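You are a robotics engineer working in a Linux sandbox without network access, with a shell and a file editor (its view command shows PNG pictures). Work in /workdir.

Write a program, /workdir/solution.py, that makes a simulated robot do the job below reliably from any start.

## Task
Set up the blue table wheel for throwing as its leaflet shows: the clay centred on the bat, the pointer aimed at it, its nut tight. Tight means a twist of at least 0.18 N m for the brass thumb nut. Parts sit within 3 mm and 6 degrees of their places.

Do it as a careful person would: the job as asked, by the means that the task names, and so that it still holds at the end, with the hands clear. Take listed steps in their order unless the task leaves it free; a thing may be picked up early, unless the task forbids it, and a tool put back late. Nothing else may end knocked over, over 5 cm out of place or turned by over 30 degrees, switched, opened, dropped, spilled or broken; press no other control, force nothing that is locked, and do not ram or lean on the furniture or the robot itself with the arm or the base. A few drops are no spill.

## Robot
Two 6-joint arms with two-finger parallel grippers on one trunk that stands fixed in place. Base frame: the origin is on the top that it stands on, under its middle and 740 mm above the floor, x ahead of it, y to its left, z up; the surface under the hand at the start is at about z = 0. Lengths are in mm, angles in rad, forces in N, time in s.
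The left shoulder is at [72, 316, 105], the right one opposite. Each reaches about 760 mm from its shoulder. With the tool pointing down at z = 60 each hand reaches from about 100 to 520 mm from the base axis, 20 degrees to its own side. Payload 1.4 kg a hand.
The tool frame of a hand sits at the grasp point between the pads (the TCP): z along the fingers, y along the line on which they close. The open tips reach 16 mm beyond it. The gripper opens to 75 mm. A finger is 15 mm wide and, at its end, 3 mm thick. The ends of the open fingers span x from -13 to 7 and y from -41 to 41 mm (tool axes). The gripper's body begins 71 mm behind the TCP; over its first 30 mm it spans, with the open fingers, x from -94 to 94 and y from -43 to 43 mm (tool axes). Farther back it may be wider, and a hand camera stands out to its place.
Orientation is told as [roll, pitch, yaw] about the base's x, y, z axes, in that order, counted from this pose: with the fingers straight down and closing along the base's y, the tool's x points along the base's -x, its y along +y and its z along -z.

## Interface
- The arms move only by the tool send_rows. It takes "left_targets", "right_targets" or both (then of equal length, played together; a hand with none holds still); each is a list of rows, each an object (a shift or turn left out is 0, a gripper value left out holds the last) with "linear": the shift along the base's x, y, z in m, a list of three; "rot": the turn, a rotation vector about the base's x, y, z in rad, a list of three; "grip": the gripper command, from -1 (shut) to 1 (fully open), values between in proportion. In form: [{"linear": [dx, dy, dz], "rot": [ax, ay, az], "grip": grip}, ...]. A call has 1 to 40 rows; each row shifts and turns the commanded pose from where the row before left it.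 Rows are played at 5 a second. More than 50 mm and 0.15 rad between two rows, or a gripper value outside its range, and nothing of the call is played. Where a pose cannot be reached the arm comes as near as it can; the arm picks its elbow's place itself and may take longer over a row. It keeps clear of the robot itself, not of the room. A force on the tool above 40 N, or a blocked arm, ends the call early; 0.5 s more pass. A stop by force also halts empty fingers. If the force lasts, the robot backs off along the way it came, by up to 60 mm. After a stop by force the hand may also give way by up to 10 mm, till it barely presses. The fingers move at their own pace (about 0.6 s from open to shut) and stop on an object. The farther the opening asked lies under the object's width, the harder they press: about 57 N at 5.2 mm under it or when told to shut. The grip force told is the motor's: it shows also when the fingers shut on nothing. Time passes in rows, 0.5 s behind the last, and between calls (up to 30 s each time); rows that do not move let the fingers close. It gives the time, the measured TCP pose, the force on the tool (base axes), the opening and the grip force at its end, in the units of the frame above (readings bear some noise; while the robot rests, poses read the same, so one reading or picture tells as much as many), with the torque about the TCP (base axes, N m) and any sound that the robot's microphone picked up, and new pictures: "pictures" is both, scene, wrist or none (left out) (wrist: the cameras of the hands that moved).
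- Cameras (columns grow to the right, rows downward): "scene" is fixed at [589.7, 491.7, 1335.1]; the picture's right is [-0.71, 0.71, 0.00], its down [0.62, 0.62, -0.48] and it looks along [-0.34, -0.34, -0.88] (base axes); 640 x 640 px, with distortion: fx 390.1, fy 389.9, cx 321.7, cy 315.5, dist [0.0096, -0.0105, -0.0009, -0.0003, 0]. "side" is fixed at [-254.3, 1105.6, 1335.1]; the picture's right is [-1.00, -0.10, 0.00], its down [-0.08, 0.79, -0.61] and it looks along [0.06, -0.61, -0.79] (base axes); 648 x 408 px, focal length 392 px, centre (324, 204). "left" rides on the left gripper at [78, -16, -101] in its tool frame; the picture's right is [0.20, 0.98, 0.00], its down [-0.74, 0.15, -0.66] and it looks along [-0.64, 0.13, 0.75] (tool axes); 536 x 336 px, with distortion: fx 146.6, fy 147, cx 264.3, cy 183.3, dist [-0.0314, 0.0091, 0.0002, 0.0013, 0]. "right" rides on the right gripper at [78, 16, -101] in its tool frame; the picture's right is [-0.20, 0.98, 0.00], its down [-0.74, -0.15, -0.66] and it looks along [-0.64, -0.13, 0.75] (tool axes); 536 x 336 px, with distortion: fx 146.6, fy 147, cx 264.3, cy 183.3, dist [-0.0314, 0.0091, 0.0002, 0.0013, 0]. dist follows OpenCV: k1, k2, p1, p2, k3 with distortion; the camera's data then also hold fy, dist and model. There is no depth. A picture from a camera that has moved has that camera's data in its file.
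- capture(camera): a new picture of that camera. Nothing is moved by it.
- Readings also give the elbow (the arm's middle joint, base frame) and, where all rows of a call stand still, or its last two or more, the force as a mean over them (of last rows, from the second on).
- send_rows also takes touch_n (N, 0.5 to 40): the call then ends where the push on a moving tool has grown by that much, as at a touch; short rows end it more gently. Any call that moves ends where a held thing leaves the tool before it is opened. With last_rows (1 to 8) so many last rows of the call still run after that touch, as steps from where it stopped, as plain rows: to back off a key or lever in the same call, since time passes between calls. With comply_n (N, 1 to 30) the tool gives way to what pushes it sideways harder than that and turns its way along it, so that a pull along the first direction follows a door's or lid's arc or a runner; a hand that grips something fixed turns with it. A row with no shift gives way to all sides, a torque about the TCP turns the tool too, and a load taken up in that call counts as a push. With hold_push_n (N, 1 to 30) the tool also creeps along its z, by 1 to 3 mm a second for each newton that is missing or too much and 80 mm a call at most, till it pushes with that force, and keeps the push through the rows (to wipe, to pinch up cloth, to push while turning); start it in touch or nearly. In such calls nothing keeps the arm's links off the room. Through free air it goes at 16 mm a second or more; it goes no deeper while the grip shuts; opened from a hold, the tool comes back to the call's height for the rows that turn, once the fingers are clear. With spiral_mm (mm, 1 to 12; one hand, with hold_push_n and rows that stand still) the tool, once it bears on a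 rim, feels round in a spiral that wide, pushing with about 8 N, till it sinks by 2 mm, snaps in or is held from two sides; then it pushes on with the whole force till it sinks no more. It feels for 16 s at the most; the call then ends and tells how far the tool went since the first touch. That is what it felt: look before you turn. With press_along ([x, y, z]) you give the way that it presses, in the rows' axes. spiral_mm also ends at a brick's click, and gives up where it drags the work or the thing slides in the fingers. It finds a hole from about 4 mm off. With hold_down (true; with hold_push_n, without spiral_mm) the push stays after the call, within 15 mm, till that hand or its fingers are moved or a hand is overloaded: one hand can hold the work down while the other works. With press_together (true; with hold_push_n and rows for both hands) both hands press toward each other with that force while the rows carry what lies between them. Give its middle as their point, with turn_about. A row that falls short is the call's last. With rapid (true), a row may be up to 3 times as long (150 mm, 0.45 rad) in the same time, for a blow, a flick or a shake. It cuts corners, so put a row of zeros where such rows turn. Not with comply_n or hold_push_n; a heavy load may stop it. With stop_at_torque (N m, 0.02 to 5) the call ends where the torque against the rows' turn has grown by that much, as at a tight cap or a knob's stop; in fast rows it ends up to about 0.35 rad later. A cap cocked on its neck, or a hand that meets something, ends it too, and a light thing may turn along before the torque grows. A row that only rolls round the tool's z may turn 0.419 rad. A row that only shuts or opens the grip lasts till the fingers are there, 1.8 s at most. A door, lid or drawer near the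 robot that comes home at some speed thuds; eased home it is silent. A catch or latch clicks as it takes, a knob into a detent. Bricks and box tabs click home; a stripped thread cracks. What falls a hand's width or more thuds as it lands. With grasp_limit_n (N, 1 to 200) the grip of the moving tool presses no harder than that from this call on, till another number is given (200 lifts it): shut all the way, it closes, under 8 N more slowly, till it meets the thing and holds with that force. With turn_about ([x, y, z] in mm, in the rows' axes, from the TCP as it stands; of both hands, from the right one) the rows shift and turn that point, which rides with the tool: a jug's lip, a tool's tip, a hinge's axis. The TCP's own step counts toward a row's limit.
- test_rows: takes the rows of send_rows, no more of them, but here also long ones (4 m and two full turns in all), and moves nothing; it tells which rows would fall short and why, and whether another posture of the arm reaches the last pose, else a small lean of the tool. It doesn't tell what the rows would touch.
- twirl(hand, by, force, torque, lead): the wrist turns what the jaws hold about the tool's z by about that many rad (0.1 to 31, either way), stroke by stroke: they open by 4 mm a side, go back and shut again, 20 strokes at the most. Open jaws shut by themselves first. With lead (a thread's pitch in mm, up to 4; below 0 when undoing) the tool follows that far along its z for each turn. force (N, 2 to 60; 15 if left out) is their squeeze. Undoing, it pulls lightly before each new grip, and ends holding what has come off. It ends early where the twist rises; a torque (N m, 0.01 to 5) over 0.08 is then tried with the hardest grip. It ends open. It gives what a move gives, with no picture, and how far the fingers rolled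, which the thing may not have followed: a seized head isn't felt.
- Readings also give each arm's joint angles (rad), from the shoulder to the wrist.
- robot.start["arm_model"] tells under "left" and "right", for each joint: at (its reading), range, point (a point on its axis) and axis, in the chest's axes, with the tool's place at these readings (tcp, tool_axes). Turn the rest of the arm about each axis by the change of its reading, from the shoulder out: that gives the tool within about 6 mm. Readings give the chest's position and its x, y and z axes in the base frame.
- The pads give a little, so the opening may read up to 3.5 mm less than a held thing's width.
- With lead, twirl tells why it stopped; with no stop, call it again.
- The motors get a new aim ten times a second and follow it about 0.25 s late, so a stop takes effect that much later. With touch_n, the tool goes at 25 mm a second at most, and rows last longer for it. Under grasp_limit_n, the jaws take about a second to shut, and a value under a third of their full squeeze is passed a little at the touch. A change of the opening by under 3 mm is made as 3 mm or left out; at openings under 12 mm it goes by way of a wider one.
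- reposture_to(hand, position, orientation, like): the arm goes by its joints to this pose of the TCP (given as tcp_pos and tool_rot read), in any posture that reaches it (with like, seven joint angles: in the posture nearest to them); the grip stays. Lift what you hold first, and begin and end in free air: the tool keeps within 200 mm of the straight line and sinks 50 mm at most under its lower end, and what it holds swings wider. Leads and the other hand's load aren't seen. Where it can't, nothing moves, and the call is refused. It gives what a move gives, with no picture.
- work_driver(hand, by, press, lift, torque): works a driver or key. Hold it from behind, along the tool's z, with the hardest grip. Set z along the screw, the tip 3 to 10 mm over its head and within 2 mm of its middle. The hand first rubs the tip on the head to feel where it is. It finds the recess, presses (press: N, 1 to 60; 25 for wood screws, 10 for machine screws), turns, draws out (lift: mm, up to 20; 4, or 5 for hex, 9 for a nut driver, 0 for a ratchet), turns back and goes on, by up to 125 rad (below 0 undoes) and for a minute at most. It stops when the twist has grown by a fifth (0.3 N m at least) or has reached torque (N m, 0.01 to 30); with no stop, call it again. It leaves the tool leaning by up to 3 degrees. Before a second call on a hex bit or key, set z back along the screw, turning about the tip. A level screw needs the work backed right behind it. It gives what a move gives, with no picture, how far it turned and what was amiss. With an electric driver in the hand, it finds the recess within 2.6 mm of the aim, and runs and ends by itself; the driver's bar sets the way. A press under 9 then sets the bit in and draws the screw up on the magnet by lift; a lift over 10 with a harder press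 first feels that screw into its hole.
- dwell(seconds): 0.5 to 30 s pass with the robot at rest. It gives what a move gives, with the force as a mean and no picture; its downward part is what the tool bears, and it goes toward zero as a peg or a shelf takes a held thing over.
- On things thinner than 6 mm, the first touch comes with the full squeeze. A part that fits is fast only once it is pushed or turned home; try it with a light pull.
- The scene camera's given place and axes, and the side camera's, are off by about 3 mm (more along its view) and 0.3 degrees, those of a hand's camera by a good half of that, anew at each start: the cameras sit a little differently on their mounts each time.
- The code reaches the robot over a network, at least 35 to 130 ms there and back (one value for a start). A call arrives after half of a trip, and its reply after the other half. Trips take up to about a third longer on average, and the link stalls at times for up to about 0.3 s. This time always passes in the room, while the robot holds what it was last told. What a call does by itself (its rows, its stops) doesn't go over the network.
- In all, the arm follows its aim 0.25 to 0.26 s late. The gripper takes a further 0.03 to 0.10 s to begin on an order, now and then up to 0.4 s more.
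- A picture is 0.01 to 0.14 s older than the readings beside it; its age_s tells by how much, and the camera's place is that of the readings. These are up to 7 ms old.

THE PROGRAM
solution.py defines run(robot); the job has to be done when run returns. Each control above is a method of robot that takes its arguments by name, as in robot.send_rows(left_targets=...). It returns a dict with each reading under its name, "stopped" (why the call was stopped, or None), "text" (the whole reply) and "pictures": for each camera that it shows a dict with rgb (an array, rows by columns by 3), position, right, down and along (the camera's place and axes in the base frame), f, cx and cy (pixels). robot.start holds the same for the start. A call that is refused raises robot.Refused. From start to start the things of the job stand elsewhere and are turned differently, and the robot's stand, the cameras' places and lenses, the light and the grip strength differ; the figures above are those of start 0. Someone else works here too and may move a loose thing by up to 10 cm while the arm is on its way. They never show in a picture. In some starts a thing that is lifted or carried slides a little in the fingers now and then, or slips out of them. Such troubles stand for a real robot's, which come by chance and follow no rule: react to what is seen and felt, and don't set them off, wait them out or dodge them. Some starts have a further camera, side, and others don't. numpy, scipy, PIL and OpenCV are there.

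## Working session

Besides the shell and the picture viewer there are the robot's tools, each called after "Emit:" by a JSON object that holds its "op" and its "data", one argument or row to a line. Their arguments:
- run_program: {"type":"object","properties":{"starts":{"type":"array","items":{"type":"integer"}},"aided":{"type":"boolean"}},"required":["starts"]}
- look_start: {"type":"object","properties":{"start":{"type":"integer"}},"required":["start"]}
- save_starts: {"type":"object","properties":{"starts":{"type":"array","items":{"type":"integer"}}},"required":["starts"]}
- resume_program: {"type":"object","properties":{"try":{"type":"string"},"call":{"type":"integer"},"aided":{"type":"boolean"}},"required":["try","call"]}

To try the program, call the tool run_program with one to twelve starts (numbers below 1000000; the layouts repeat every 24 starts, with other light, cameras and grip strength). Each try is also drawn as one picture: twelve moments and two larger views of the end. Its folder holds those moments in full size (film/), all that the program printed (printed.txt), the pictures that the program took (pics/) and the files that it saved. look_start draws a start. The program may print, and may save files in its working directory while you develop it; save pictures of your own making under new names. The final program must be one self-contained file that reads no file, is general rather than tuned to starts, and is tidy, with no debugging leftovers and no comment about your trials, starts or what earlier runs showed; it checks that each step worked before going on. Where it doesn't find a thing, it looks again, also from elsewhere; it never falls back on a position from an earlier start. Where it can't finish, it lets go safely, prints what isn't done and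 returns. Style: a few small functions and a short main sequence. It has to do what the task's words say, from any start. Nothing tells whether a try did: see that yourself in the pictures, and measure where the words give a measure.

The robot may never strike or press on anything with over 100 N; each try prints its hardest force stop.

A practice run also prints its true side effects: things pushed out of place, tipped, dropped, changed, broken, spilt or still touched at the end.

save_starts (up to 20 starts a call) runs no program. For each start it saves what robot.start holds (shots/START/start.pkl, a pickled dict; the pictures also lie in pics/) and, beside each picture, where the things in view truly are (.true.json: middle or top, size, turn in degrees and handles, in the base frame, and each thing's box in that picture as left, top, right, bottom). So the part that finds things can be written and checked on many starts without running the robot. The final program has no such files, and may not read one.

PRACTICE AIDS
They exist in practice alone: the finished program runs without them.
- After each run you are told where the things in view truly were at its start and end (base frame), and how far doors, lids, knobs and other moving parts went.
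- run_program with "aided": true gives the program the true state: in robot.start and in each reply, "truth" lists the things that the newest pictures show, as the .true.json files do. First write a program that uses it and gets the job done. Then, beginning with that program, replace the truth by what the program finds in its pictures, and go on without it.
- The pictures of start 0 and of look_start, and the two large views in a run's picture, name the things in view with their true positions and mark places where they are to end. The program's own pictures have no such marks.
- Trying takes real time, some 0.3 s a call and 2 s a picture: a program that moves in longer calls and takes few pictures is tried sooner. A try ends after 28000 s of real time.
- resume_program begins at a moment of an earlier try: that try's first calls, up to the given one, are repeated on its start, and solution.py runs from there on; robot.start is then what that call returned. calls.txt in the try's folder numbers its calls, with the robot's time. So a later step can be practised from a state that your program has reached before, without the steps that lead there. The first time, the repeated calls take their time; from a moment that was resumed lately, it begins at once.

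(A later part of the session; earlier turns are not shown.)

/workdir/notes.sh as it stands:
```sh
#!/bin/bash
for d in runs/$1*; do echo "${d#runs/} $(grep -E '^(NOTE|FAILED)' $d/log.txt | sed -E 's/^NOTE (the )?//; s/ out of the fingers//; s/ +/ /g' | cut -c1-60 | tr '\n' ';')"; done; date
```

Emit:
{"op": "run_program", "data": {
  "starts": [204,216,217,223,224,226,228,229,230,231]
}}

```text
start 204: the program ran to its end; ended at 1150 s after 657 calls; force stops 0; side effects: none; picture: runs/054_start204/film.png
truly, at the start (base frame, mm): splash pan half middle [388.0, 450.0, 20.0], turned 0.0 degrees; splash pan half middle [380.0, 599.0, 20.0], turned 0.0 degrees; aluminium head middle [274.0, -15.0, 10.0], turned -87.0 degrees; small red bat middle [492.0, 1.0, 33.0], turned -86.0 degrees; stiff clay ball middle [219.0, -159.0, 22.0], turned -86.0 degrees; bat pin middle [340.0, -153.0, 29.0], turned -106.0 degrees; bat pin middle [383.0, -165.0, 29.0], turned -106.0 degrees; gauge post middle [431.0, -179.0, 72.0], turned -106.0 degrees; gauge pointer middle [550.0, 421.0, 8.0], turned -84.0 degrees; brass thumb nut middle [660.0, -112.0, 7.0], turned -90.0 degrees; table wheel middle [380.0, 230.0, 56.0], turned -90.0 degrees; banded barrel middle [360.0, -360.0, 37.0], turned -90.0 degrees; blue bar die middle [416.0, -270.0, 5.0], turned -90.0 degrees; red strap die middle [338.0, -270.0, 5.0], turned -90.0 degrees; clay slug middle [475.0, -355.0, 24.0], turned -90.0 degrees; white piston middle [495.0, -270.0, 19.0], turned -90.0 degrees
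truly, at the end (base frame, mm): splash pan half middle [319.0, 229.0, 86.0], turned 90.0 degrees; splash pan half middle [441.0, 229.0, 86.0], turned -90.0 degrees; aluminium head middle [380.0, 230.0, 104.0], turned -90.0 degrees; small red bat middle [381.0, 230.0, 119.0], turned -90.0 degrees; stiff clay ball middle [381.0, 230.0, 145.0], turned 3.0 degrees; bat pin middle [380.0, 172.0, 113.0], turned -93.0 degrees; gauge post middle [482.0, 128.0, 134.0], turned -43.0 degrees; gauge pointer middle [451.0, 160.0, 183.0], turned -45.0 degrees; brass thumb nut middle [482.0, 129.0, 198.0], turned -155.0 degrees; banded barrel middle [360.0, -360.0, 37.0], turned -90.0 degrees; die ring middle [265.0, -360.0, 7.0], turned -90.0 degrees; clay slug middle [475.0, -355.0, 24.0], turned -90.0 degrees; red strap die middle [338.0, -270.0, 5.0], turned -90.0 degrees; table wheel middle [380.0, 230.0, 56.0], turned -90.0 degrees; yellow coil die middle [260.0, -270.0, 5.0], turned -90.0 degrees; blue bar die middle [416.0, -270.0, 5.0], turned -90.0 degrees

start 216: the program ran to its end; ended at 1899 s after 570 calls; force stops 0; side effects: none; picture: runs/054_start216/film.png
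truly, at the start (base frame, mm): splash pan half middle [353.0, 448.0, 20.0], turned 0.0 degrees; splash pan half middle [371.0, 597.0, 20.0], turned -5.0 degrees; aluminium head middle [253.0, -2.0, 10.0], turned -90.0 degrees; small red bat middle [487.0, 1.0, 33.0], turned -95.0 degrees; stiff clay ball middle [177.0, -139.0, 22.0], turned -86.0 degrees; bat pin middle [353.0, -144.0, 29.0], turned -92.0 degrees; bat pin middle [398.0, -146.0, 29.0], turned -92.0 degrees; gauge post middle [448.0, -148.0, 72.0], turned -92.0 degrees; gauge pointer middle [557.0, 488.0, 8.0], turned -95.0 degrees; brass thumb nut middle [407.0, -208.0, 7.0], turned -108.0 degrees; banded barrel middle [360.0, -360.0, 37.0], turned -90.0 degrees; blue bar die middle [416.0, -270.0, 5.0], turned -90.0 degrees; red strap die middle [338.0, -270.0, 5.0], turned -90.0 degrees; clay slug middle [475.0, -355.0, 24.0], turned -90.0 degrees; white piston middle [495.0, -270.0, 19.0], turned -90.0 degrees; pin rack middle [403.0, -146.0, 15.0], turned -92.0 degrees
truly, at the end (base frame, mm): splash pan half middle [319.0, 229.0, 86.0], turned 90.0 degrees; splash pan half middle [441.0, 230.0, 86.0], turned -90.0 degrees; aluminium head middle [380.0, 230.0, 104.0], turned -90.0 degrees; small red bat middle [379.0, 230.0, 119.0], turned -90.0 degrees; stiff clay ball middle [282.0, -6.0, 20.0], turned 30.0 degrees; gauge post middle [448.0, -148.0, 72.0], turned -92.0 degrees; gauge pointer middle [557.0, 488.0, 8.0], turned -95.0 degrees; brass thumb nut middle [407.0, -208.0, 7.0], turned -108.0 degrees; banded barrel middle [360.0, -360.0, 37.0], turned -90.0 degrees; die ring middle [265.0, -360.0, 7.0], turned -90.0 degrees; clay slug middle [475.0, -355.0, 24.0], turned -90.0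 degrees; red strap die middle [338.0, -270.0, 5.0], turned -90.0 degrees; yellow coil die middle [260.0, -270.0, 5.0], turned -90.0 degrees; blue bar die middle [416.0, -270.0, 5.0], turned -90.0 degrees; table wheel middle [380.0, 230.0, 56.0], turned -90.0 degrees; white piston middle [495.0, -270.0, 19.0], turned -90.0 degrees
Stopped: the ball is lost. Not done: clay, post, pointer, nut, tightening the nut, aiming the pointer.

start 217: the program ran to its end; ended at 1086 s after 639 calls; force stops 0; side effects: none; picture: runs/054_start217/film.png
truly, at the start (base frame, mm): splash pan half middle [375.0, 437.0, 20.0], turned -1.0 degrees; splash pan half middle [373.0, 587.0, 20.0], turned -4.0 degrees; aluminium head middle [315.0, -14.0, 10.0], turned -92.0 degrees; small red bat middle [491.0, -3.0, 33.0], turned -92.0 degrees; stiff clay ball middle [221.0, -149.0, 22.0], turned -119.0 degrees; bat pin middle [362.0, -183.0, 29.0], turned -75.0 degrees; bat pin middle [405.0, -171.0, 29.0], turned -75.0 degrees; gauge post middle [453.0, -158.0, 72.0], turned -75.0 degrees; gauge pointer middle [538.0, 434.0, 8.0], turned -89.0 degrees; brass thumb nut middle [630.0, -73.0, 7.0], turned -105.0 degrees; table wheel middle [380.0, 230.0, 56.0], turned -90.0 degrees; banded barrel middle [360.0, -360.0, 37.0], turned -90.0 degrees; blue bar die middle [416.0, -270.0, 5.0], turned -90.0 degrees; red strap die middle [338.0, -270.0, 5.0], turned -90.0 degrees; clay slug middle [475.0, -355.0, 24.0], turned -90.0 degrees; white piston middle [495.0, -270.0, 19.0], turned -90.0 degrees
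truly, at the end (base frame, mm): splash pan half middle [319.0, 229.0, 86.0], turned 90.0 degrees; splash pan half middle [440.0, 231.0, 86.0], turned -90.0 degrees; aluminium head middle [380.0, 230.0, 104.0], turned -90.0 degrees; small red bat middle [380.0, 229.0, 119.0], turned -90.0 degrees; stiff clay ball middle [380.0, 229.0, 145.0], turned -27.0 degrees; bat pin middle [380.0, 171.0, 113.0], turned -62.0 degrees; gauge post middle [481.0, 129.0, 134.0], turned -45.0 degrees; gauge pointer middle [450.0, 161.0, 183.0], turned -45.0 degrees; brass thumb nut middle [481.0, 130.0, 198.0], turned -154.0 degrees; banded barrel middle [360.0, -360.0, 37.0], turned -90.0 degrees; die ring middle [265.0, -360.0, 7.0], turned -90.0 degrees; clay slug middle [475.0, -355.0, 24.0], turned -90.0 degrees; red strap die middle [338.0, -270.0, 5.0], turned -90.0 degrees; table wheel middle [380.0, 230.0, 56.0], turned -90.0 degrees; yellow coil die middle [260.0, -270.0, 5.0], turned -90.0 degrees; blue bar die middle [416.0, -270.0, 5.0], turned -90.0 degrees

start 223: the program ran to its end; ended at 1018 s after 540 calls; force stops 0; side effects: none; picture: runs/054_start223/film.png
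truly, at the start (base frame, mm): splash pan half middle [389.0, 347.0, 20.0], turned -4.0 degrees; splash pan half middle [341.0, 501.0, 20.0], turned 2.0 degrees; aluminium head middle [246.0, -104.0, 10.0], turned -97.0 degrees; small red bat middle [492.0, -110.0, 33.0], turned -94.0 degrees; stiff clay ball middle [253.0, -280.0, 22.0], turned -117.0 degrees; bat pin middle [357.0, -248.0, 29.0], turned -118.0 degrees; bat pin middle [397.0, -269.0, 29.0], turned -118.0 degrees; gauge post middle [441.0, -293.0, 72.0], turned -118.0 degrees; gauge pointer middle [547.0, 415.0, 8.0], turned -94.0 degrees; brass thumb nut middle [557.0, -244.0, 7.0], turned -121.0 degrees; pin rack middle [402.0, -272.0, 15.0], turned -118.0 degrees; blue bar die middle [416.0, -370.0, 5.0], turned -90.0 degrees; red strap die middle [338.0, -370.0, 5.0], turned -90.0 degrees; white piston middle [495.0, -370.0, 19.0], turned -90.0 degrees; banded barrel middle [360.0, -460.0, 37.0], turned -90.0 degrees; table wheel middle [380.0, 130.0, 56.0], turned -90.0 degrees
truly, at the end (base frame, mm): splash pan half middle [319.0, 130.0, 86.0], turned 90.0 degrees; splash pan half middle [441.0, 129.0, 86.0], turned -90.0 degrees; aluminium head middle [380.0, 130.0, 104.0], turned -91.0 degrees; small red bat middle [380.0, 131.0, 119.0], turned -91.0 degrees; stiff clay ball middle [380.0, 132.0, 145.0], turned -117.0 degrees; bat pin middle [379.0, 73.0, 113.0], turned -76.0 degrees; gauge post middle [482.0, 28.0, 134.0], turned -45.0 degrees; gauge pointer middle [451.0, 60.0, 183.0], turned -46.0 degrees; brass thumb nut middle [482.0, 28.0, 198.0], turned -86.0 degrees; banded barrel middle [360.0, -460.0, 37.0], turned -90.0 degrees; red strap die middle [338.0, -370.0, 5.0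], turned -90.0 degrees; die ring middle [265.0, -460.0, 7.0], turned -90.0 degrees; yellow coil die middle [260.0, -370.0, 5.0], turned -90.0 degrees; blue bar die middle [416.0, -370.0, 5.0], turned -90.0 degrees; clay slug middle [475.0, -455.0, 24.0], turned -90.0 degrees; pin rack middle [402.0, -272.0, 15.0], turned -118.0 degrees

start 224: the program ran to its end; ended at 1189 s after 635 calls; force stops 0; side effects: none; picture: runs/054_start224/film.png
truly, at the start (base frame, mm): splash pan half middle [392.0, 347.0, 20.0], turned 1.0 degrees; splash pan half middle [380.0, 499.0, 20.0], turned 0.0 degrees; aluminium head middle [293.0, -98.0, 10.0], turned -80.0 degrees; small red bat middle [495.0, -104.0, 33.0], turned -90.0 degrees; stiff clay ball middle [205.0, -241.0, 22.0], turned -107.0 degrees; bat pin middle [370.0, -266.0, 29.0], turned -98.0 degrees; bat pin middle [414.0, -272.0, 29.0], turned -98.0 degrees; gauge post middle [464.0, -279.0, 72.0], turned -98.0 degrees; gauge pointer middle [555.0, 346.0, 8.0], turned -95.0 degrees; brass thumb nut middle [537.0, -260.0, 7.0], turned -62.0 degrees; pin rack middle [419.0, -272.0, 15.0], turned -98.0 degrees; blue bar die middle [416.0, -370.0, 5.0], turned -90.0 degrees; red strap die middle [338.0, -370.0, 5.0], turned -90.0 degrees; white piston middle [495.0, -370.0, 19.0], turned -90.0 degrees; banded barrel middle [360.0, -460.0, 37.0], turned -90.0 degrees; table wheel middle [380.0, 130.0, 56.0], turned -90.0 degrees
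truly, at the end (base frame, mm): splash pan half middle [319.0, 129.0, 86.0], turned 90.0 degrees; splash pan half middle [441.0, 131.0, 86.0], turned -90.0 degrees; aluminium head middle [380.0, 130.0, 104.0], turned -89.0 degrees; small red bat middle [379.0, 131.0, 119.0], turned -89.0 degrees; stiff clay ball middle [379.0, 131.0, 145.0], turned -148.0 degrees; bat pin middle [380.0, 73.0, 113.0], turned -76.0 degrees; gauge post middle [482.0, 29.0, 134.0], turned -44.0 degrees; gauge pointer middle [450.0, 60.0, 183.0], turned -45.0 degrees; brass thumb nut middle [481.0, 29.0, 198.0], turned -46.0 degrees; banded barrel middle [360.0, -460.0, 37.0], turned -90.0 degrees; red strap die middle [338.0, -370.0, 5.0], turned -90.0 degrees; die ring middle [265.0, -460.0, 7.0], turned -90.0 degrees; yellow coil die middle [260.0, -370.0, 5.0], turned -90.0 degrees; blue bar die middle [416.0, -370.0, 5.0], turned -90.0 degrees; clay slug middle [475.0, -455.0, 24.0], turned -90.0 degrees; pin rack middle [419.0, -273.0, 15.0], turned -98.0 degrees

start 226: the program ran to its end; ended at 945 s after 539 calls; force stops 0; side effects: none; picture: runs/054_start226/film.png
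truly, at the start (base frame, mm): splash pan half middle [311.0, 441.0, 20.0], turned 4.0 degrees; splash pan half middle [343.0, 593.0, 20.0], turned 3.0 degrees; aluminium head middle [261.0, 6.0, 10.0], turned -90.0 degrees; small red bat middle [486.0, 9.0, 33.0], turned -90.0 degrees; stiff clay ball middle [232.0, -165.0, 22.0], turned -87.0 degrees; bat pin middle [356.0, -148.0, 29.0], turned -103.0 degrees; bat pin middle [400.0, -158.0, 29.0], turned -103.0 degrees; gauge post middle [448.0, -169.0, 72.0], turned -103.0 degrees; gauge pointer middle [487.0, 434.0, 8.0], turned -68.0 degrees; brass thumb nut middle [526.0, -176.0, 7.0], turned -117.0 degrees; banded barrel middle [360.0, -360.0, 37.0], turned -90.0 degrees; blue bar die middle [416.0, -270.0, 5.0], turned -90.0 degrees; red strap die middle [338.0, -270.0, 5.0], turned -90.0 degrees; clay slug middle [475.0, -355.0, 24.0], turned -90.0 degrees; white piston middle [495.0, -270.0, 19.0], turned -90.0 degrees; pin rack middle [405.0, -159.0, 15.0], turned -103.0 degrees
truly, at the end (base frame, mm): splash pan half middle [320.0, 230.0, 86.0], turned 90.0 degrees; splash pan half middle [442.0, 229.0, 86.0], turned -90.0 degrees; aluminium head middle [380.0, 230.0, 104.0], turned -90.0 degrees; small red bat middle [380.0, 230.0, 119.0], turned -90.0 degrees; stiff clay ball middle [380.0, 230.0, 145.0], turned -17.0 degrees; bat pin middle [381.0, 172.0, 113.0], turned -92.0 degrees; gauge post middle [482.0, 129.0, 134.0], turned -45.0 degrees; gauge pointer middle [450.0, 161.0, 183.0], turned -46.0 degrees; brass thumb nut middle [481.0, 129.0, 198.0], turned -85.0 degrees; banded barrel middle [360.0, -360.0, 37.0], turned -90.0 degrees; die ring middle [265.0, -360.0, 7.0], turned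 -90.0 degrees; clay slug middle [475.0, -355.0, 24.0], turned -90.0 degrees; table wheel middle [380.0, 230.0, 56.0], turned -90.0 degrees; red strap die middle [338.0, -270.0, 5.0], turned -90.0 degrees; yellow coil die middle [260.0, -270.0, 5.0], turned -90.0 degrees; blue bar die middle [416.0, -270.0, 5.0], turned -90.0 degrees

start 228: the program ran to its end; ended at 1301 s after 643 calls; force stops 0; side effects: none; picture: runs/054_start228/film.png
truly, at the start (base frame, mm): splash pan half middle [388.0, 450.0, 20.0], turned 0.0 degrees; splash pan half middle [380.0, 599.0, 20.0], turned 0.0 degrees; aluminium head middle [274.0, -15.0, 10.0], turned -87.0 degrees; small red bat middle [492.0, 1.0, 33.0], turned -86.0 degrees; stiff clay ball middle [219.0, -159.0, 22.0], turned -86.0 degrees; bat pin middle [340.0, -153.0, 29.0], turned -106.0 degrees; bat pin middle [383.0, -165.0, 29.0], turned -106.0 degrees; gauge post middle [431.0, -179.0, 72.0], turned -106.0 degrees; gauge pointer middle [550.0, 421.0, 8.0], turned -84.0 degrees; brass thumb nut middle [660.0, -112.0, 7.0], turned -90.0 degrees; table wheel middle [380.0, 230.0, 56.0], turned -90.0 degrees; banded barrel middle [360.0, -360.0, 37.0], turned -90.0 degrees; blue bar die middle [416.0, -270.0, 5.0], turned -90.0 degrees; red strap die middle [338.0, -270.0, 5.0], turned -90.0 degrees; clay slug middle [475.0, -355.0, 24.0], turned -90.0 degrees; white piston middle [495.0, -270.0, 19.0], turned -90.0 degrees
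truly, at the end (base frame, mm): splash pan half middle [319.0, 230.0, 86.0], turned 91.0 degrees; splash pan half middle [441.0, 231.0, 86.0], turned -90.0 degrees; aluminium head middle [380.0, 230.0, 104.0], turned 90.0 degrees; small red bat middle [381.0, 230.0, 119.0], turned -90.0 degrees; stiff clay ball middle [381.0, 230.0, 145.0], turned -6.0 degrees; bat pin middle [381.0, 172.0, 113.0], turned -92.0 degrees; gauge post middle [482.0, 129.0, 134.0], turned -45.0 degrees; gauge pointer middle [450.0, 160.0, 183.0], turned -45.0 degrees; brass thumb nut middle [481.0, 129.0, 198.0], turned 63.0 degrees; banded barrel middle [360.0, -360.0, 37.0], turned -90.0 degrees; die ring middle [265.0, -360.0, 7.0], turned -90.0 degrees; clay slug middle [475.0, -355.0, 24.0], turned -90.0 degrees; red strap die middle [338.0, -270.0, 5.0], turned -90.0 degrees; table wheel middle [380.0, 230.0, 56.0], turned -90.0 degrees; yellow coil die middle [260.0, -270.0, 5.0], turned -90.0 degrees; blue bar die middle [416.0, -270.0, 5.0], turned -90.0 degrees

start 229: the program ran to its end; ended at 1060 s after 612 calls; force stops 0; side effects: none; picture: runs/054_start229/film.png
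truly, at the start (base frame, mm): splash pan half middle [384.0, 354.0, 20.0], turned 4.0 degrees; splash pan half middle [380.0, 499.0, 20.0], turned 0.0 degrees; aluminium head middle [263.0, -112.0, 10.0], turned -90.0 degrees; small red bat middle [498.0, -102.0, 33.0], turned -90.0 degrees; stiff clay ball middle [250.0, -258.0, 22.0], turned -80.0 degrees; bat pin middle [347.0, -280.0, 29.0], turned -66.0 degrees; bat pin middle [388.0, -262.0, 29.0], turned -66.0 degrees; gauge post middle [433.0, -241.0, 72.0], turned -66.0 degrees; gauge pointer middle [556.0, 266.0, 8.0], turned -99.0 degrees; brass thumb nut middle [636.0, -198.0, 7.0], turned -65.0 degrees; pin rack middle [392.0, -260.0, 15.0], turned -66.0 degrees; blue bar die middle [416.0, -370.0, 5.0], turned -90.0 degrees; red strap die middle [338.0, -370.0, 5.0], turned -90.0 degrees; white piston middle [495.0, -370.0, 19.0], turned -90.0 degrees; banded barrel middle [360.0, -460.0, 37.0], turned -90.0 degrees; table wheel middle [380.0, 130.0, 56.0], turned -90.0 degrees
truly, at the end (base frame, mm): splash pan half middle [318.0, 130.0, 86.0], turned 90.0 degrees; splash pan half middle [440.0, 131.0, 86.0], turned -90.0 degrees; aluminium head middle [380.0, 130.0, 104.0], turned -91.0 degrees; small red bat middle [381.0, 130.0, 119.0], turned -91.0 degrees; stiff clay ball middle [381.0, 131.0, 145.0], turned -71.0 degrees; bat pin middle [380.0, 72.0, 113.0], turned -63.0 degrees; gauge post middle [482.0, 29.0, 134.0], turned -45.0 degrees; gauge pointer middle [450.0, 60.0, 183.0], turned -45.0 degrees; brass thumb nut middle [481.0, 29.0, 198.0], turned -43.0 degrees; banded barrel middle [360.0, -460.0, 37.0], turned -90.0 degrees; red strap die middle [338.0, -370.0, 5.0], turned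 -90.0 degrees; die ring middle [265.0, -460.0, 7.0], turned -90.0 degrees; yellow coil die middle [260.0, -370.0, 5.0], turned -90.0 degrees; blue bar die middle [416.0, -370.0, 5.0], turned -90.0 degrees; clay slug middle [475.0, -455.0, 24.0], turned -90.0 degrees; pin rack middle [392.0, -260.0, 15.0], turned -66.0 degrees

start 230: the program ran to its end; ended at 1114 s after 658 calls; force stops 0; side effects: none; picture: runs/054_start230/film.png
truly, at the start (base frame, mm): splash pan half middle [364.0, 445.0, 20.0], turned 2.0 degrees; splash pan half middle [385.0, 599.0, 20.0], turned 4.0 degrees; aluminium head middle [271.0, -5.0, 10.0], turned -98.0 degrees; small red bat middle [498.0, -2.0, 33.0], turned -90.0 degrees; stiff clay ball middle [209.0, -157.0, 22.0], turned -73.0 degrees; bat pin middle [356.0, -168.0, 29.0], turned -89.0 degrees; bat pin middle [401.0, -168.0, 29.0], turned -89.0 degrees; gauge post middle [451.0, -167.0, 72.0], turned -89.0 degrees; gauge pointer middle [568.0, 514.0, 8.0], turned -115.0 degrees; brass thumb nut middle [629.0, -79.0, 7.0], turned -58.0 degrees; banded barrel middle [360.0, -360.0, 37.0], turned -90.0 degrees; blue bar die middle [416.0, -270.0, 5.0], turned -90.0 degrees; red strap die middle [338.0, -270.0, 5.0], turned -90.0 degrees; clay slug middle [475.0, -355.0, 24.0], turned -90.0 degrees; white piston middle [495.0, -270.0, 19.0], turned -90.0 degrees; pin rack middle [406.0, -168.0, 15.0], turned -89.0 degrees
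truly, at the end (base frame, mm): splash pan half middle [319.0, 230.0, 86.0], turned 90.0 degrees; splash pan half middle [441.0, 230.0, 86.0], turned -90.0 degrees; aluminium head middle [380.0, 230.0, 104.0], turned -90.0 degrees; small red bat middle [380.0, 229.0, 119.0], turned -90.0 degrees; stiff clay ball middle [380.0, 229.0, 145.0], turned 22.0 degrees; bat pin middle [380.0, 172.0, 113.0], turned -92.0 degrees; gauge post middle [482.0, 128.0, 134.0], turned -43.0 degrees; gauge pointer middle [450.0, 160.0, 183.0], turned -45.0 degrees; brass thumb nut middle [482.0, 128.0, 198.0], turned -126.0 degrees; banded barrel middle [360.0, -360.0, 37.0], turned -90.0 degrees; die ring middle [265.0, -360.0, 7.0], turned -90.0 degrees; clay slug middle [475.0, -355.0, 24.0], turned -90.0 degrees; red strap die middle [338.0, -270.0, 5.0], turned -90.0 degrees; table wheel middle [380.0, 230.0, 56.0], turned -90.0 degrees; yellow coil die middle [260.0, -270.0, 5.0], turned -90.0 degrees; blue bar die middle [416.0, -270.0, 5.0], turned -90.0 degrees

start 231: the program ran to its end; ended at 1016 s after 575 calls; force stops 0; side effects: none; picture: runs/054_start231/film.png
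truly, at the start (base frame, mm): splash pan half middle [311.0, 638.0, 20.0], turned 2.0 degrees; splash pan half middle [338.0, 794.0, 20.0], turned -3.0 degrees; aluminium head middle [298.0, 190.0, 10.0], turned -92.0 degrees; small red bat middle [482.0, 199.0, 33.0], turned -99.0 degrees; stiff clay ball middle [269.0, 36.0, 22.0], turned -124.0 degrees; bat pin middle [361.0, 66.0, 29.0], turned -95.0 degrees; bat pin middle [406.0, 62.0, 29.0], turned -95.0 degrees; gauge post middle [456.0, 58.0, 72.0], turned -95.0 degrees; gauge pointer middle [546.0, 676.0, 8.0], turned -94.0 degrees; brass thumb nut middle [425.0, -6.0, 7.0], turned -86.0 degrees; table wheel middle [380.0, 430.0, 56.0], turned -90.0 degrees; banded barrel middle [360.0, -160.0, 37.0], turned -90.0 degrees; bat rest middle [482.0, 199.0, 14.0], turned -99.0 degrees; clay slug middle [475.0, -155.0, 24.0], turned -90.0 degrees; green yoke middle [430.0, -475.0, 6.0], turned 0.0 degrees; die ring middle [265.0, -160.0, 7.0], turned -90.0 degrees
truly, at the end (base frame, mm): splash pan half middle [319.0, 430.0, 86.0], turned 90.0 degrees; splash pan half middle [441.0, 429.0, 86.0], turned -90.0 degrees; aluminium head middle [381.0, 430.0, 104.0], turned 90.0 degrees; small red bat middle [381.0, 431.0, 119.0], turned -91.0 degrees; stiff clay ball middle [381.0, 431.0, 145.0], turned -120.0 degrees; bat pin middle [381.0, 372.0, 113.0], turned -92.0 degrees; gauge post middle [482.0, 328.0, 134.0], turned -43.0 degrees; gauge pointer middle [450.0, 360.0, 183.0], turned -45.0 degrees; brass thumb nut middle [482.0, 328.0, 198.0], turned -105.0 degrees; table wheel middle [380.0, 430.0, 56.0], turned -90.0 degrees; green yoke middle [430.0, -475.0, 6.0], turned 0.0 degrees; screw block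 middle [430.0, -555.0, 18.0], turned -90.0 degrees; catch board middle [300.0, -585.0, 15.0], turned -90.0 degrees; banded barrel middle [360.0, -160.0, 37.0], turned -90.0 degrees; bat rest middle [482.0, 199.0, 14.0], turned -99.0 degrees; die ring middle [265.0, -160.0, 7.0], turned -90.0 degrees
```

```bash
cd /workdir && ./notes.sh 054; awk '/STEP clay/{p=1} p' runs/054_start216/log.txt | grep -v -E "route|watch" | cut -c1-230 | head -150
```

```text
054_start204 pan is not where it was;off its seat [ 0.26 1.52 -0.12 -0.07 0.34 0.04] -0.1;FOOLED;ran out 20.7;
054_start216 ball is not where it was;ball slipped;ball slipped;ball cannot be reached so;ball is not where it was put;FAILED the ball is lost;
054_start217 FOOLED;ran out 12.7;
054_start223 pan is not where it was;
054_start224 off its seat [ 2.26 3.87 -0.33 -0.28 0.51 -0.08] -0.4;FOOLED;ran out 19.7;nut is not where it was;
054_start226 
054_start228 FOOLED;ran out 18.7;nut slipped;
054_start229 FOOLED;ran out 18.7;
054_start230 
054_start231 
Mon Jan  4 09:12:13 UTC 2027
STEP clay
PLAN ball left 0.96 False [  1.6   2.8  28.5 145.6  84.  -25.7]
192 t308.3 l n29  at [ 175.3 -142.1   78.2] want [-129.2 -370.9  -79.5] lag [-1.   0.  -0.2] F [ 0.7 -1.7  0.4] M [0.01, 0.07, 0.01] w 74.9 0.0  
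   look193 l [ 0.1 -0.1  0.  -0.   0.  -0. ] BALL:0.26 rack:0.74 nut:0.55
NOTE the ball is not where it was
194 t311.8 l n9  at [ 185.  -110.9  182.7] want [ 10.2  36.3 103.3] lag [ 0.6 -3.4 -0.8] F [ 0.5 -1.2  0.1] M [0.0, 0.04, -0.05] w 74.9 0.0  
   look195 l [-1.6 -0.9 -0.  -0.1  0.1 -0.3] rack:0.74 post:0.82 nut:0.87
196 t321.6 l n40  at [332.4 423.4 243.8] want [143.7 524.7  52.5] lag [1.  0.9 1.7] F [-1.8 -1.3 -1.8] M [0.01, 0.0, -0.05] w 74.9 0.1  
197 t323.3 l n6  at [329.8 427.7 243.3] want [-2.2  2.9  0.2] lag [-0.4  1.3 -0.7] F [ 0.3  1.2 -0.6] M [0.0, 0.0, -0.02] w 74.9 0.1  
198 t329.1 r n26  at [ 138.7 -152.5  183.8] want [-185.2  278.4  -53.2] lag [0.5 1.2 0.2] F [ 0.2 -0.4 -0.3] M [0.03, 0.0, 0.01] w 74.9 0.1  
   look199 r [-0.7 -0.4 -0.6 -0.4  0.2  0.3] whee:0.54 pan:0.73 pan:0.43 rack:0.69 post:0.61 nut:0.62
200 t336.4 r n28  at [ 174.1 -183.2  183. ] want [ 36.4 -32.3  -2.5] lag [-0.6 -1.5 -0.4] F [0.1 0.4 1.1] M [-0.01, -0.03, -0.04] w 74.9 0.2  
   look201 r [-2.9 -1.6  0.9  0.5 -0.2 -0.1] whee:0.67([-0.5  0.7 -0. ]0.0) rest:0.63([-0.2  0.8 -0.1]0.1) rack:0.69([-0.2  0.8 -0. ]0.0) post:0.60 nut:0.71([-0.3  1.   0. ]0.4)
      try 0.06 [ 219.2 -121.8   -0.5    0.     0.    34.9] 82 0.6 True
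      try 0.0 [ 219.1 -121.7   -1.1   -0.2    0.8   35.1] 81 0.6 True
      try 0.06 [ 219.1 -121.7   -0.5   -0.     0.   -54.8] 82 0.6 True
      try 0.0 [ 218.8 -121.7   -1.3   -0.7    1.3  -55.1] 83 0.6 True
      try 0.06 [ 219.2 -121.9   -0.5    0.    -0.   158.2] 83 0.6 True
      try 0.0 [ 219.4 -121.9   -1.8    0.    -0.5  158.1] 83 0.6 True
      try 0.06 [ 219.  -121.7   -0.4   -0.     0.  -177.8] 81 0.59 True
      try 0.0 [ 219.6 -121.    -1.1    2.     2.4 -176.8] 83 0.61 True
      try 0.06 [ 219.  -121.6   -0.4    0.     0.    58.9] 81 0.59 True
      try 0.0 [ 219.3 -121.3   -1.     0.7   -1.    60.6] 80 0.59 True
   HUNT ball 3 [ 175. -144.    0.] 50 -> 0.6 [ 219.2 -121.9   -0.5    0.    -0.   158.2] 10s
202 t352.5 r n28  at [ 187.7 -113.6   91.9] want [ 11.3  77.9 -90.3] lag [ 0.2 -0.2 -0.1] F [-0.5 -0.6 -0.3] M [-0.02, 0.03, -0.03] w 74.9 0.0  
   look203 r [-0.8  0.  -0.3 -0.1 -0.   0.2] whee:0.40 pan:0.74
204 t362.3 r n40  at [ 337.6 -324.4  219.1] want [ 148.8 -223.8  124.6] lag [2.4 0.1 0.5] F [-2.6  0.9 -0.9] M [-0.03, -0.03, 0.02] w 74.9 0.0  
205 t368.3 r n27  at [ 330.1 -424.5  243.7] want [ -10.3 -102.3   23.3] lag [-1.4  0.9  0.9] F [ 0.4 -0.2  0.5] M [0.05, 0.03, 0.03] w 74.9 0.1  
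206 t376.9 l n40  at [285.9 -64.1 110.4] want [ -42.4 -486.  -127.6] lag [-1.1  0.4 -0.4] F [-1.   0.3 -0.5] M [0.01, 0.0, 0.02] w 74.9 0.1  
207 t380.9 l n17  at [ 234.4 -106.2   95.8] want [-52.2 -42.4 -13.8] lag [1.3 0.4 0.6] F [ 1.2 -0.6  0.2] M [0.02, 0.01, -0.01] w 74.9 0.0  
   look208 l [ 0.5  0.3 -0.2  0.   0.1  0.1] rack:0.84 nut:0.94
      try 0.06 [ 219.3 -121.1   -0.1   -0.     0.   -86.1] 163 0.61 True
      try 0.0 [ 218.7 -121.4   -0.4   -1.4    0.8  -86.7] 160 0.59 True
      try 0.06 [ 219.2 -121.2   -0.1   -0.     0.  -154.6] 163 0.61 True
      try 0.0 [ 219.  -121.5   -0.5   -0.8   -0.5 -153.3] 164 0.61 True
      try 0.06 [ 219.2 -121.    -0.1    0.     0.    60.5] 162 0.6 True
      try 0.0 [ 219.2 -121.1   -0.3    0.1   -0.1   60.4] 163 0.6 True
      try 0.06 [ 219.4 -121.2   -0.1   -0.     0.   -63.4] 163 0.61 True
      try 0.0 [ 219.  -121.3   -0.4   -0.4    0.7  -63.9] 163 0.61 True
      try 0.06 [ 219.3 -121.2   -0.1    0.     0.   150.4] 163 0.61 True
      try 0.0 [ 218.9 -121.4   -0.4    1.2    0.4  150.1] 160 0.59 True
   HUNT ball 5 [ 219. -122.    0.] 10 -> 0.61 [ 219.3 -121.2   -0.1    0.     0.   150.4] 14s
   FOUND ball [ 219.3 -121.2   -0.1    0.     0.   150.4]
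   away [-158.   -346.86 -123.29   -0.14    0.01    0.52] -123.3
PLAN ball left 0.96 False [ -0.8  -3.1  28.5 -99.4 129.5  17.5]
209 t393.6 l n8  at [ 220.5 -120.1   79.6] want [-13.  -12.2 -15.9] lag [-1.  -1.1  1.2] F [-0.2  2.8  0. ] M [-0.02, 0.0, -0.01] w 74.9 0.0  
   look210 l [-0.2 -1.   0.6 -0.2  0.1 -0. ] BALL:0.71([ 0.3 -0.1 -0. ]3.3) rack:0.82 nut:0.90([ 0.3 -0.2 -0. ]1.4)
211 t395.3 l n1 {'touch_n': 10} at [ 221.  -117.9   76.1] want [ 1.4  2.  -1.9] lag [-0.9  0.9 -2.1] F [ 0.7 -0.5 -0.3] M [-0.01, 0.01, -0.01] w 74.9 0.1  
212 t396.1 l n1 {'touch_n': 10} at [ 222.  -119.6   78.2] want [ 0.6 -0.7  1.5] lag [ 0.5 -1.   0.5] F [ 0.   1.  -1.1] M [-0.01, 0.0, 0.0] w 74.9 0.0  
   look213 l [-0.  -0.2  0.1 -0.   0.1  0.2] BALL:0.80 rack:0.79 nut:0.87
214 t398.6 l n4 {'touch_n': 10} at [ 223.2 -118.    57.2] want [ -0.4   0.4 -22.5] lag [1.3 0.8 1.5] F [-0.7  0.8  0.1] M [0.01, 0.02, 0.04] w 74.9 0.2  
215 t399.3 l n1 {'touch_n': 10} at [ 221.5 -117.6   53.8] want [-0.9 -0.7 -1. ] lag [-0.8  1.  -2.3] F [ 0.6 -0.6  0.2] M [0.02, 0.0, 0.0] w 74.9 0.0  
216 t400.1 l n1 {'touch_n': 10} at [ 222.5 -119.6   55.8] want [ 0.3 -0.8  1.1] lag [ 0.7 -1.2  0.9] F [-1.   3.3 -0.8] M [-0.02, -0.01, 0.0] w 74.9 0.1  
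   look217 l [ 0.  -0.4  0.1 -0.  -0.  -0.1] BALL:0.85 rack:0.72 nut:0.93
218 t402.7 l n5 {'touch_n': 10} at [ 221.1 -119.2   30.5] want [ -0.9   0.3 -27.8] lag [-0.8 -0.2  2.4] F [0.2 0.1 1.8] M [0.01, -0.01, -0.02] w 74.9 0.0  
219 t403.5 l n1 {'touch_n': 10} at [ 221.8 -118.3   26.8] want [ 0.6  0.  -1.6] lag [-0.   0.8 -2.1] F [-1.3  2.9 -0.4] M [0.01, -0.02, 0.01] w 74.9 0.0  
220 t404.2 l n1 {'touch_n': 10} at [ 222.  -119.6   27.6] want [ 0.1 -0.5  0.8] lag [ 0.2 -0.8 -0. ] F [-0.1  2.3  0.4] M [-0.03, -0.01, -0.02] w 74.9 0.1  
   look221 l [-0.6 -0.5  0.  -0.  -0.  -0.1] BALL:0.78 rack:0.75 nut:0.97
222 t407.6 l n1 {'grasp_limit_n': 6} at [ 221.5 -120.1   26.6] want [0. 0. 0.] lag [ 0.  0. -1.] F [-1.6  1.9  0.5] M [-0.06, -0.06, 0.0] w 50.2 9.5  
223 t408.6 l n2  at [ 222.4 -120.2   32.2] want [ 0.1 -0.   6.3] lag [ 0.9 -0.2 -0.4] F [-1.7  1.4 -1.8] M [-0.05, -0.02, 0.04] w 50.2 9.3  
224 t409.4 l n1  at [ 221.5 -119.8   46.6] want [ 0.2  0.4 15. ] lag [-0.9  0.2 -0.5] F [ 0.1  0.2 -2. ] M [0.0, -0.02, 0.0] w 50.2 9.5  
   look225 l [-0.2  0.3 -0.2  0.1  0.1 -0. ] BALL*:0.78 rack:0.77 nut:0.94
226 t414.2 l n31  at [292.2 -60.2 111.6] want [152.6 344.6 111.9] lag [ -82.5 -284.4  -49. ] F [-1.6  1.9 -1.3] M [-0.01, -0.02, -0.01] w 30.7 0.1 stopped in row 12 (left hand): the held thing left the tool; the commanded pose is 
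NOTE the ball slipped out of the fingers
227 t415.6 l n1  at [292.4 -60.5 112.2] want [0. 0. 0.] lag [ 0.2 -0.2  0.3] F [-0.7  0.2 -0.1] M [-0.02, 0.02, 0.0] w 74.9 0.0  
228 t417.2 l n5  at [292.4 -61.2 162.3] want [ 0.3  1.2 49.8] lag [-0.  -0.7  0.1] F [ 1.5 -0.6  1. ] M [-0.01, -0.02, 0.01] w 74.9 0.1  
229 t425.9 l n40  at [334.8 418.9 240.7] want [ 40.9 471.6  74.2] lag [ 0.5 -0.5 -0.8] F [1.9 1.1 0.6] M [-0.04, 0.01, -0.04] w 74.9 0.0  
230 t428.3 l n9  at [328.5 425.8 240.5] want [-5.2  6.5  0.8] lag [-1.   0.3 -0.9] F [-0.4  0.9 -0.7] M [0.03, 0.0, -0.02] w 74.9 0.0  
231 t434.1 r n26  at [253.  -62.7 184.7] want [-72.7 368.8 -56.6] lag [-0.2 -0.7  1.1] F [-0.5 -0.1  0.6] M [-0.01, 0.01, 0.02] w 74.9 0.1  
   look232 r [-0.5 -0.3  0.6  0.1 -0.3 -0.2] RACK:0.71 whee:0.47 head:0.85 pan:0.76 pan:0.55 bat:0.65 rest:0.52 pin:0.87 pin:0.35 post:0.69 nut:0.69
233 t442.7 r n33  at [ 291.3 -100.4  182. ] want [ 39.5 -34.6  -4.2] lag [ 0.4 -0.6 -1.5] F [-0.6 -0.2 -1.8] M [0.01, -0.05, -0.02] w 74.9 0.1  
   look234 r [ 0.4  0.1 -0.1 -0.2 -0.3  0.1] RACK:0.78 whee:0.80 head:0.65 pan:0.77 pan:0.58 bat:0.73 rest:0.50 pin:0.95 post:0.64
235 t452.8 r n40  at [ 329.3 -423.2  242.3] want [  31.5 -332.7   59.8] lag [ 0.2  2.2 -0.3] F [ 1.2 -0.2  1.8] M [0.03, 0.0, 0.01] w 74.9 0.0  
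236 t453.5 r n1  at [ 329.3 -423.2  242.2] want [-0.  -0.  -0.2] lag [0.  0.  0.1] F [2.1 0.3 0.5] M [0.02, -0.01, 0.01] w 74.9 0.1  
237 t462.1 l n40  at [291.1 -22.4 184. ] want [ -37.3 -442.2  -53.5] lag [-0.   1.9  0.5] F [ 1.9 -1.2  0.8] M [0.0, -0.02, 0.03] w 74.9 0.2  
238 t462.9 l n1  at [291.1 -22.4 184. ] want [-0.1 -0.1 -0. ] lag [0.1 0.1 0. ] F [ 1.2 -2.1  0.6] M [0.03, -0.03, 0.04] w 74.9 0.1  
   look239 l [ 0.3  0.3  0.1  0.  -0.1 -0. ] RACK:0.81 rest:0.64 post:0.86 nut:0.90
      try 0.06 [235.2 -87.4  -0.3  -0.   -0.  109.5] 106 0.65 True
      try 0.0 [235.1 -87.7  -0.8   0.2   0.7 112.2] 106 0.65 True
      try 0.06 [235.2 -87.5  -0.3  -0.   -0.   61.5] 106 0.65 True
      try 0.0 [235.3 -87.3  -0.8   0.5  -0.5  60.8] 104 0.63 True
      try 0.06 [235.2 -87.5  -0.3   0.   -0.   26.5] 106 0.64 True
      try 0.0 [235.3 -87.4  -0.8   0.5  -0.3  26.8] 104 0.63 True
      try 0.06 [ 235.3  -87.4   -0.3    0.     0.  -121.6] 107 0.66 True
      try 0.0 [ 235.5  -87.8   -0.9    0.1   -1.3 -119.7] 104 0.64 True
      try 0.06 [235.3 -87.4  -0.3  -0.    0.  154.4] 106 0.65 True
      try 0.0 [235.3 -87.5  -0.7   0.2  -0.  154.6] 106 0.65 True
   HUNT ball 3 [291. -62.   0.] 50 -> 0.66 [ 235.3  -87.4   -0.3    0.     0.  -121.6] 14s
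240 t480.2 l n33  at [202.8 -89.   93.2] want [-86.6 -65.1 -88.2] lag [ 0.4 -1.6  1.3] F [-0.3  1.4  0.4] M [-0.03, -0.01, -0.01] w 74.9 0.1  
   look241 l [-0.  -0.3 -0.  -0.1  0.  -0. ] whee:0.69
242 t490.0 l n40  at [391.5 256.4 196.8] want [184.5 342.1  97.4] lag [-0.1 -0.2 -1. ] F [-1.1  0.2 -1.9] M [-0.01, -0.04, 0.01] w 74.9 0.1  
243 t496.9 l n32  at [329.3 426.2 241.1] want [-60.7 164.4  44. ] lag [ 0.3  0.9 -0.1] F [1.4 0.5 1.9] M [-0.04, -0.02, -0.01] w 74.9 0.1  
244 t502.7 r n26  at [ 219.6 -104.7   95.4] want [-103.3  328.6 -142.1] lag [-0.7 -2.3 -0.2] F [ 0.3 -1.4 -0.7] M [0.01, 0.0, -0.02] w 74.9 0.1  
   look245 r [-0.4  0.   0.2  0.1 -0.   0.1] whee:0.71 head:0.83 pan:0.58 pan:0.69 bat:0.92 rest:0.58 rack:0.71 post:0.64 nut:0.70
      try 0.06 [235.4 -87.3  -0.1  -0.   -0.  -38.4] 184 0.62 True
      try 0.0 [234.4 -87.   -0.1  -1.    3.3 -36.1] 183 0.62 True
      try 0.06 [235.3 -87.3  -0.1   0.    0.  178.5] 185 0.63 True
      try 0.0 [ 234.2  -87.2   -0.    -6.3   -0.3 -179.8] 184 0.63 True
      try 0.06 [235.4 -87.3  -0.2  -0.    0.  151.2] 184 0.62 True
      try 0.0 [235.5 -87.   -0.2   0.1  -0.7 149.4] 187 0.63 True
      try 0.06 [235.4 -87.4  -0.2  -0.    0.  118. ] 183 0.62 True
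      try 0.0 [235.3 -87.2  -0.2   0.5   0.2 116.3] 186 0.63 True
      try 0.06 [235.3 -87.3  -0.1  -0.    0.   85.8] 182 0.62 True
      try 0.0 [234.8 -87.4  -0.2   1.2   2.4  83.4] 185 0.62 True
   HUNT ball 5 [235. -87.   0.] 10 -> 0.63 [235.3 -87.3  -0.1   0.    0.  178.5] 12s
   FOUND ball [235.3 -87.3  -0.1   0.    0.  178.5]
   away [-142.48 -312.73 -123.58   -0.24    0.06   -1.43] -123.6
PLAN ball left 0.96 False [ -2.8  -1.6  28.5 -41.5 155.1   7.3]
246 t518.8 r n26  at [ 330.5 -425.7  244.4] want [ 103.5 -328.9  142.1] lag [ 1.4 -0.2  2.2] F [ 0.7 -0.4  0.9] M [-0.03, -0.01, -0.03] w 74.9 0.1  
247 t527.4 l n40  at [324.5  -2.3 114.2] want [  -4.3 -422.8 -123.8] lag [-0.7  2.   1.1] F [ 0.4 -0.3  0.1] M [0.04, 0.02, -0.02] w 74.9 0.0  
248 t532.4 l n22  at [236.9 -85.4  79.2] want [-86.  -81.3 -32.1] lag [-0.5 -1.6 -0.2] F [ 0.6  0.4 -0.7] M [0.0, 0.0, -0.01] w 74.9 0.1  
   look249 l [ 0.2 -0.   0.4 -0.1  0.1  0.2] BALL:0.72 rack:0.82 nut:0.88
250 t534.1 l n1 {'touch_n': 10} at [238.6 -85.9  78.3] want [ 1.  -0.1 -1.5] lag [ 0.6 -0.4  0.2] F [ 0.4 -1.1  0.3] M [-0.02, 0.0, -0.01] w 74.9 0.1  
   look251 l [-0.6 -0.6  0.2 -0.  -0.  -0.1] BALL:0.82([ 0.2 -0.1 -0.1]1.3) rack:0.85 nut:0.77
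252 t536.6 l n4 {'touch_n': 10} at [236.9 -85.3  55.7] want [ -0.2   0.4 -22.9] lag [-1.2  0.1  0.3] F [-0.9 -0.3 -0.6] M [0.02, -0.02, -0.04] w 74.9 0.0  
   look253 l [-0.   0.1 -0.2  0.   0.   0. ] BALL:0.84 rack:0.83 nut:0.85
254 t539.3 l n5 {'touch_n': 10} at [238.9 -86.8  29. ] want [  1.   -0.9 -27.6] lag [ 0.7 -1.3  1. ] F [ 0.2 -0.4  0.5] M [0.0, 0.0, 0.0] w 74.9 0.0  
255 t540.1 l n1 {'touch_n': 10} at [238.  -84.6  26.4] want [-0.5  0.9 -0.7] lag [-0.4  1.2 -1.9] F [ 1.4 -1.6  1.1] M [0.01, -0.01, 0.04] w 74.9 0.2  
256 t540.9 l n1 {'touch_n': 10} at [239.2 -86.2  28.2] want [ 0.1 -0.5  1. ] lag [ 1.1 -1.   0.8] F [-0.8  1.7 -0.4] M [-0.02, -0.02, 0.01] w 74.9 0.0  
257 t541.7 l n1 {'touch_n': 10} at [237.9 -85.6  27.4] want [-0.6  0.4 -0.1] lag [-0.7  0.1 -0.7] F [ 0.4 -1.3  0. ] M [0.01, -0.02, 0.02] w 74.9 0.1  
   look258 l [ 0.3  0.1 -0.3  0.  -0.   0. ] BALL:0.76 rack:0.86
259 t545.0 l n1 {'grasp_limit_n': 6} at [238.  -85.6  27.9] want [0. 0. 0.] lag [-0.2  0.   0.9] F [ 1.6 -0.2  1.5] M [0.06, 0.11, -0.01] w 51.6 4.0  
260 t546.0 l n2  at [239.  -84.7  32.3] want [ 0.1 -0.   6.3] lag [ 1.   0.8 -1.7] F [ 1.8 -3.2 -1.5] M [0.02, 0.01, 0.01] w 51.6 4.3  
261 t546.8 l n1  at [239.3 -84.5  46.2] want [ 0.2  0.3 15. ] lag [ 0.2  0.2 -1.1] F [ 0.8 -1.7 -1.3] M [0.01, -0.04, -0.02] w 51.6 4.1  
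   look262 l [-0.8 -0.6 -0.  -0.  -0.  -0.2] BALL*:0.87([ 0.1  0.7 -0.7]0.7) rack:0.81 nut:0.84
263 t554.5 l n40  at [360.6  87.6 162.1] want [134.5 308.1 118. ] lag [ -14.9 -136.    -6.7] F [-0.4 -0.9 -0.9] M [-0.01, 0.01, 0.0] w 23.0 0.0 stopped in row 23 (left hand): the held thing left the tool; the commanded pose is now
NOTE the ball slipped out of the fingers
264 t555.6 l n1  at [360.4  87.3 162.3] want [0. 0. 0.] lag [-0.3 -0.3  0. ] F [-0.1  0.2  1.3] M [0.03, 0.02, 0.0] w 74.9 0.1  
265 t557.2 l n5  at [361.2  87.4 212.1] want [ 0.2  0.7 49.5] lag [ 0.9  0.1 -0.3] F [-2.   0.3 -1.6] M [0.01, 0.01, 0.0] w 74.9 0.1  
266 t564.1 l n31  at [321.2  85.1 213.1] want [-35.9  -3.5   1. ] lag [-2.6 -0.3  0.2] F [ 2.7 -1.1  0.8] M [0.0, 0.0, -0.02] w 74.9 0.1  
   look267 l [-0.3 -0.9 -0.2 -0.1  0.1 -0.1] REST:0.75([-1.7 -0.4 -0. ]0.1) whee:0.79 head:0.77 pan:0.94 pan:0.81 bat:0.91 rack:0.79 pin:0.74 pin:0.87 post:0.83 nut:0.88
268 t570.8 l n23  at [332.6 425.8 241.9] want [  7.2 334.1  27.4] lag [ 3.5  0.3 -0.5] F [-0.6 -0.7 -0.6] M [0.0, 0.01, -0.02] w 74.9 0.1  
269 t578.6 r n36  at [339.8   5.3 197.1] want [ 15.3 441.2 -43.7] lag [-0.4 -1.  -0.1] F [-1.  -1.6 -1. ] M [-0.02, 0.0, -0.03] w 74.9 0.1  
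   look270 r [ 0.7 -1.5  0.9 -0.  -0.1 -0.3] REST:0.40 whee:0.72 head:0.66 pan:0.61 pan:0.51 bat:0.71 pin:0.89 pin:0.75
271 t587.8 r n36  at [ 330.7 -425.2  242.5] want [ -16.2 -440.    41.6] lag [1.7 0.4 0.2] F [0.9 0.  0.9] M [0.0, 0.0, 0.06] w 74.9 0.2  
272 t593.0 l n23  at [254.6 146.1 170.3] want [ -74.  -275.2  -71.7] lag [-2.5  0.6 -0.2] F [0.1 0.8 0.8] M [0.03, 0.0, -0.01] w 74.9 0.0  
   look273 l [-0.6 -0.  -0.7 -0.   0.1  0. ] REST:0.64 whee:0.90 head:0.71 pan:0.87 pan:0.78 bat:0.91 rack:0.89 pin:0.91 pin:0.90 post:0.83
      try 0.06 [427.4   6.1   0.3  -0.    0.   46.5] 33 0.42 True
      try 0.0 [423.1   2.9   8.6  -0.8  -0.7  46.8] 62 0.75 True
      try 0.06 [427.5   6.1   0.3  -0.    0.  103.5] 36 0.45 True
      try 0.0 [423.4   3.1   8.6  -1.4  -0.8 103.3] 61 0.75 True
      try 0.06 [427.4   6.    0.3  -0.    0.   12.5] 35 0.45 True
      try 0.0 [423.3   3.2   8.6   0.   -1.5  12.1] 56 0.73 True
      try 0.06 [ 427.4    6.     0.4   -0.    -0.  -168. ] 36 0.47 True
      try 0.0 [ 423.     3.2    8.6    0.9    0.2 -168. ] 58 0.74 True
      try 0.06 [427.4   6.1   0.3   0.   -0.  163.6] 37 0.46 True
      try 0.0 [424.2   3.6   8.4  -5.   -2.7 164.1] 59 0.75 True
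   HUNT ball 3 [361.  85.   0.] 50 -> 0.75 [423.1   2.9   8.6  -0.8  -0.7  46.8] 9s
274 t608.9 l n30  at [424.4  -0.4  99.1] want [ 164.6 -143.6  -68.7] lag [ 2.2 -1.4  1.1] F [1.  0.1 0.2] M [0.06, 0.0, 0.03] w 74.9 0.1  
   look275 l [-1.2 -1.8  0.2 -0.1  0.1 -0. ] REST:0.58 RACK:0.86 post:0.91 nut:0.83
```

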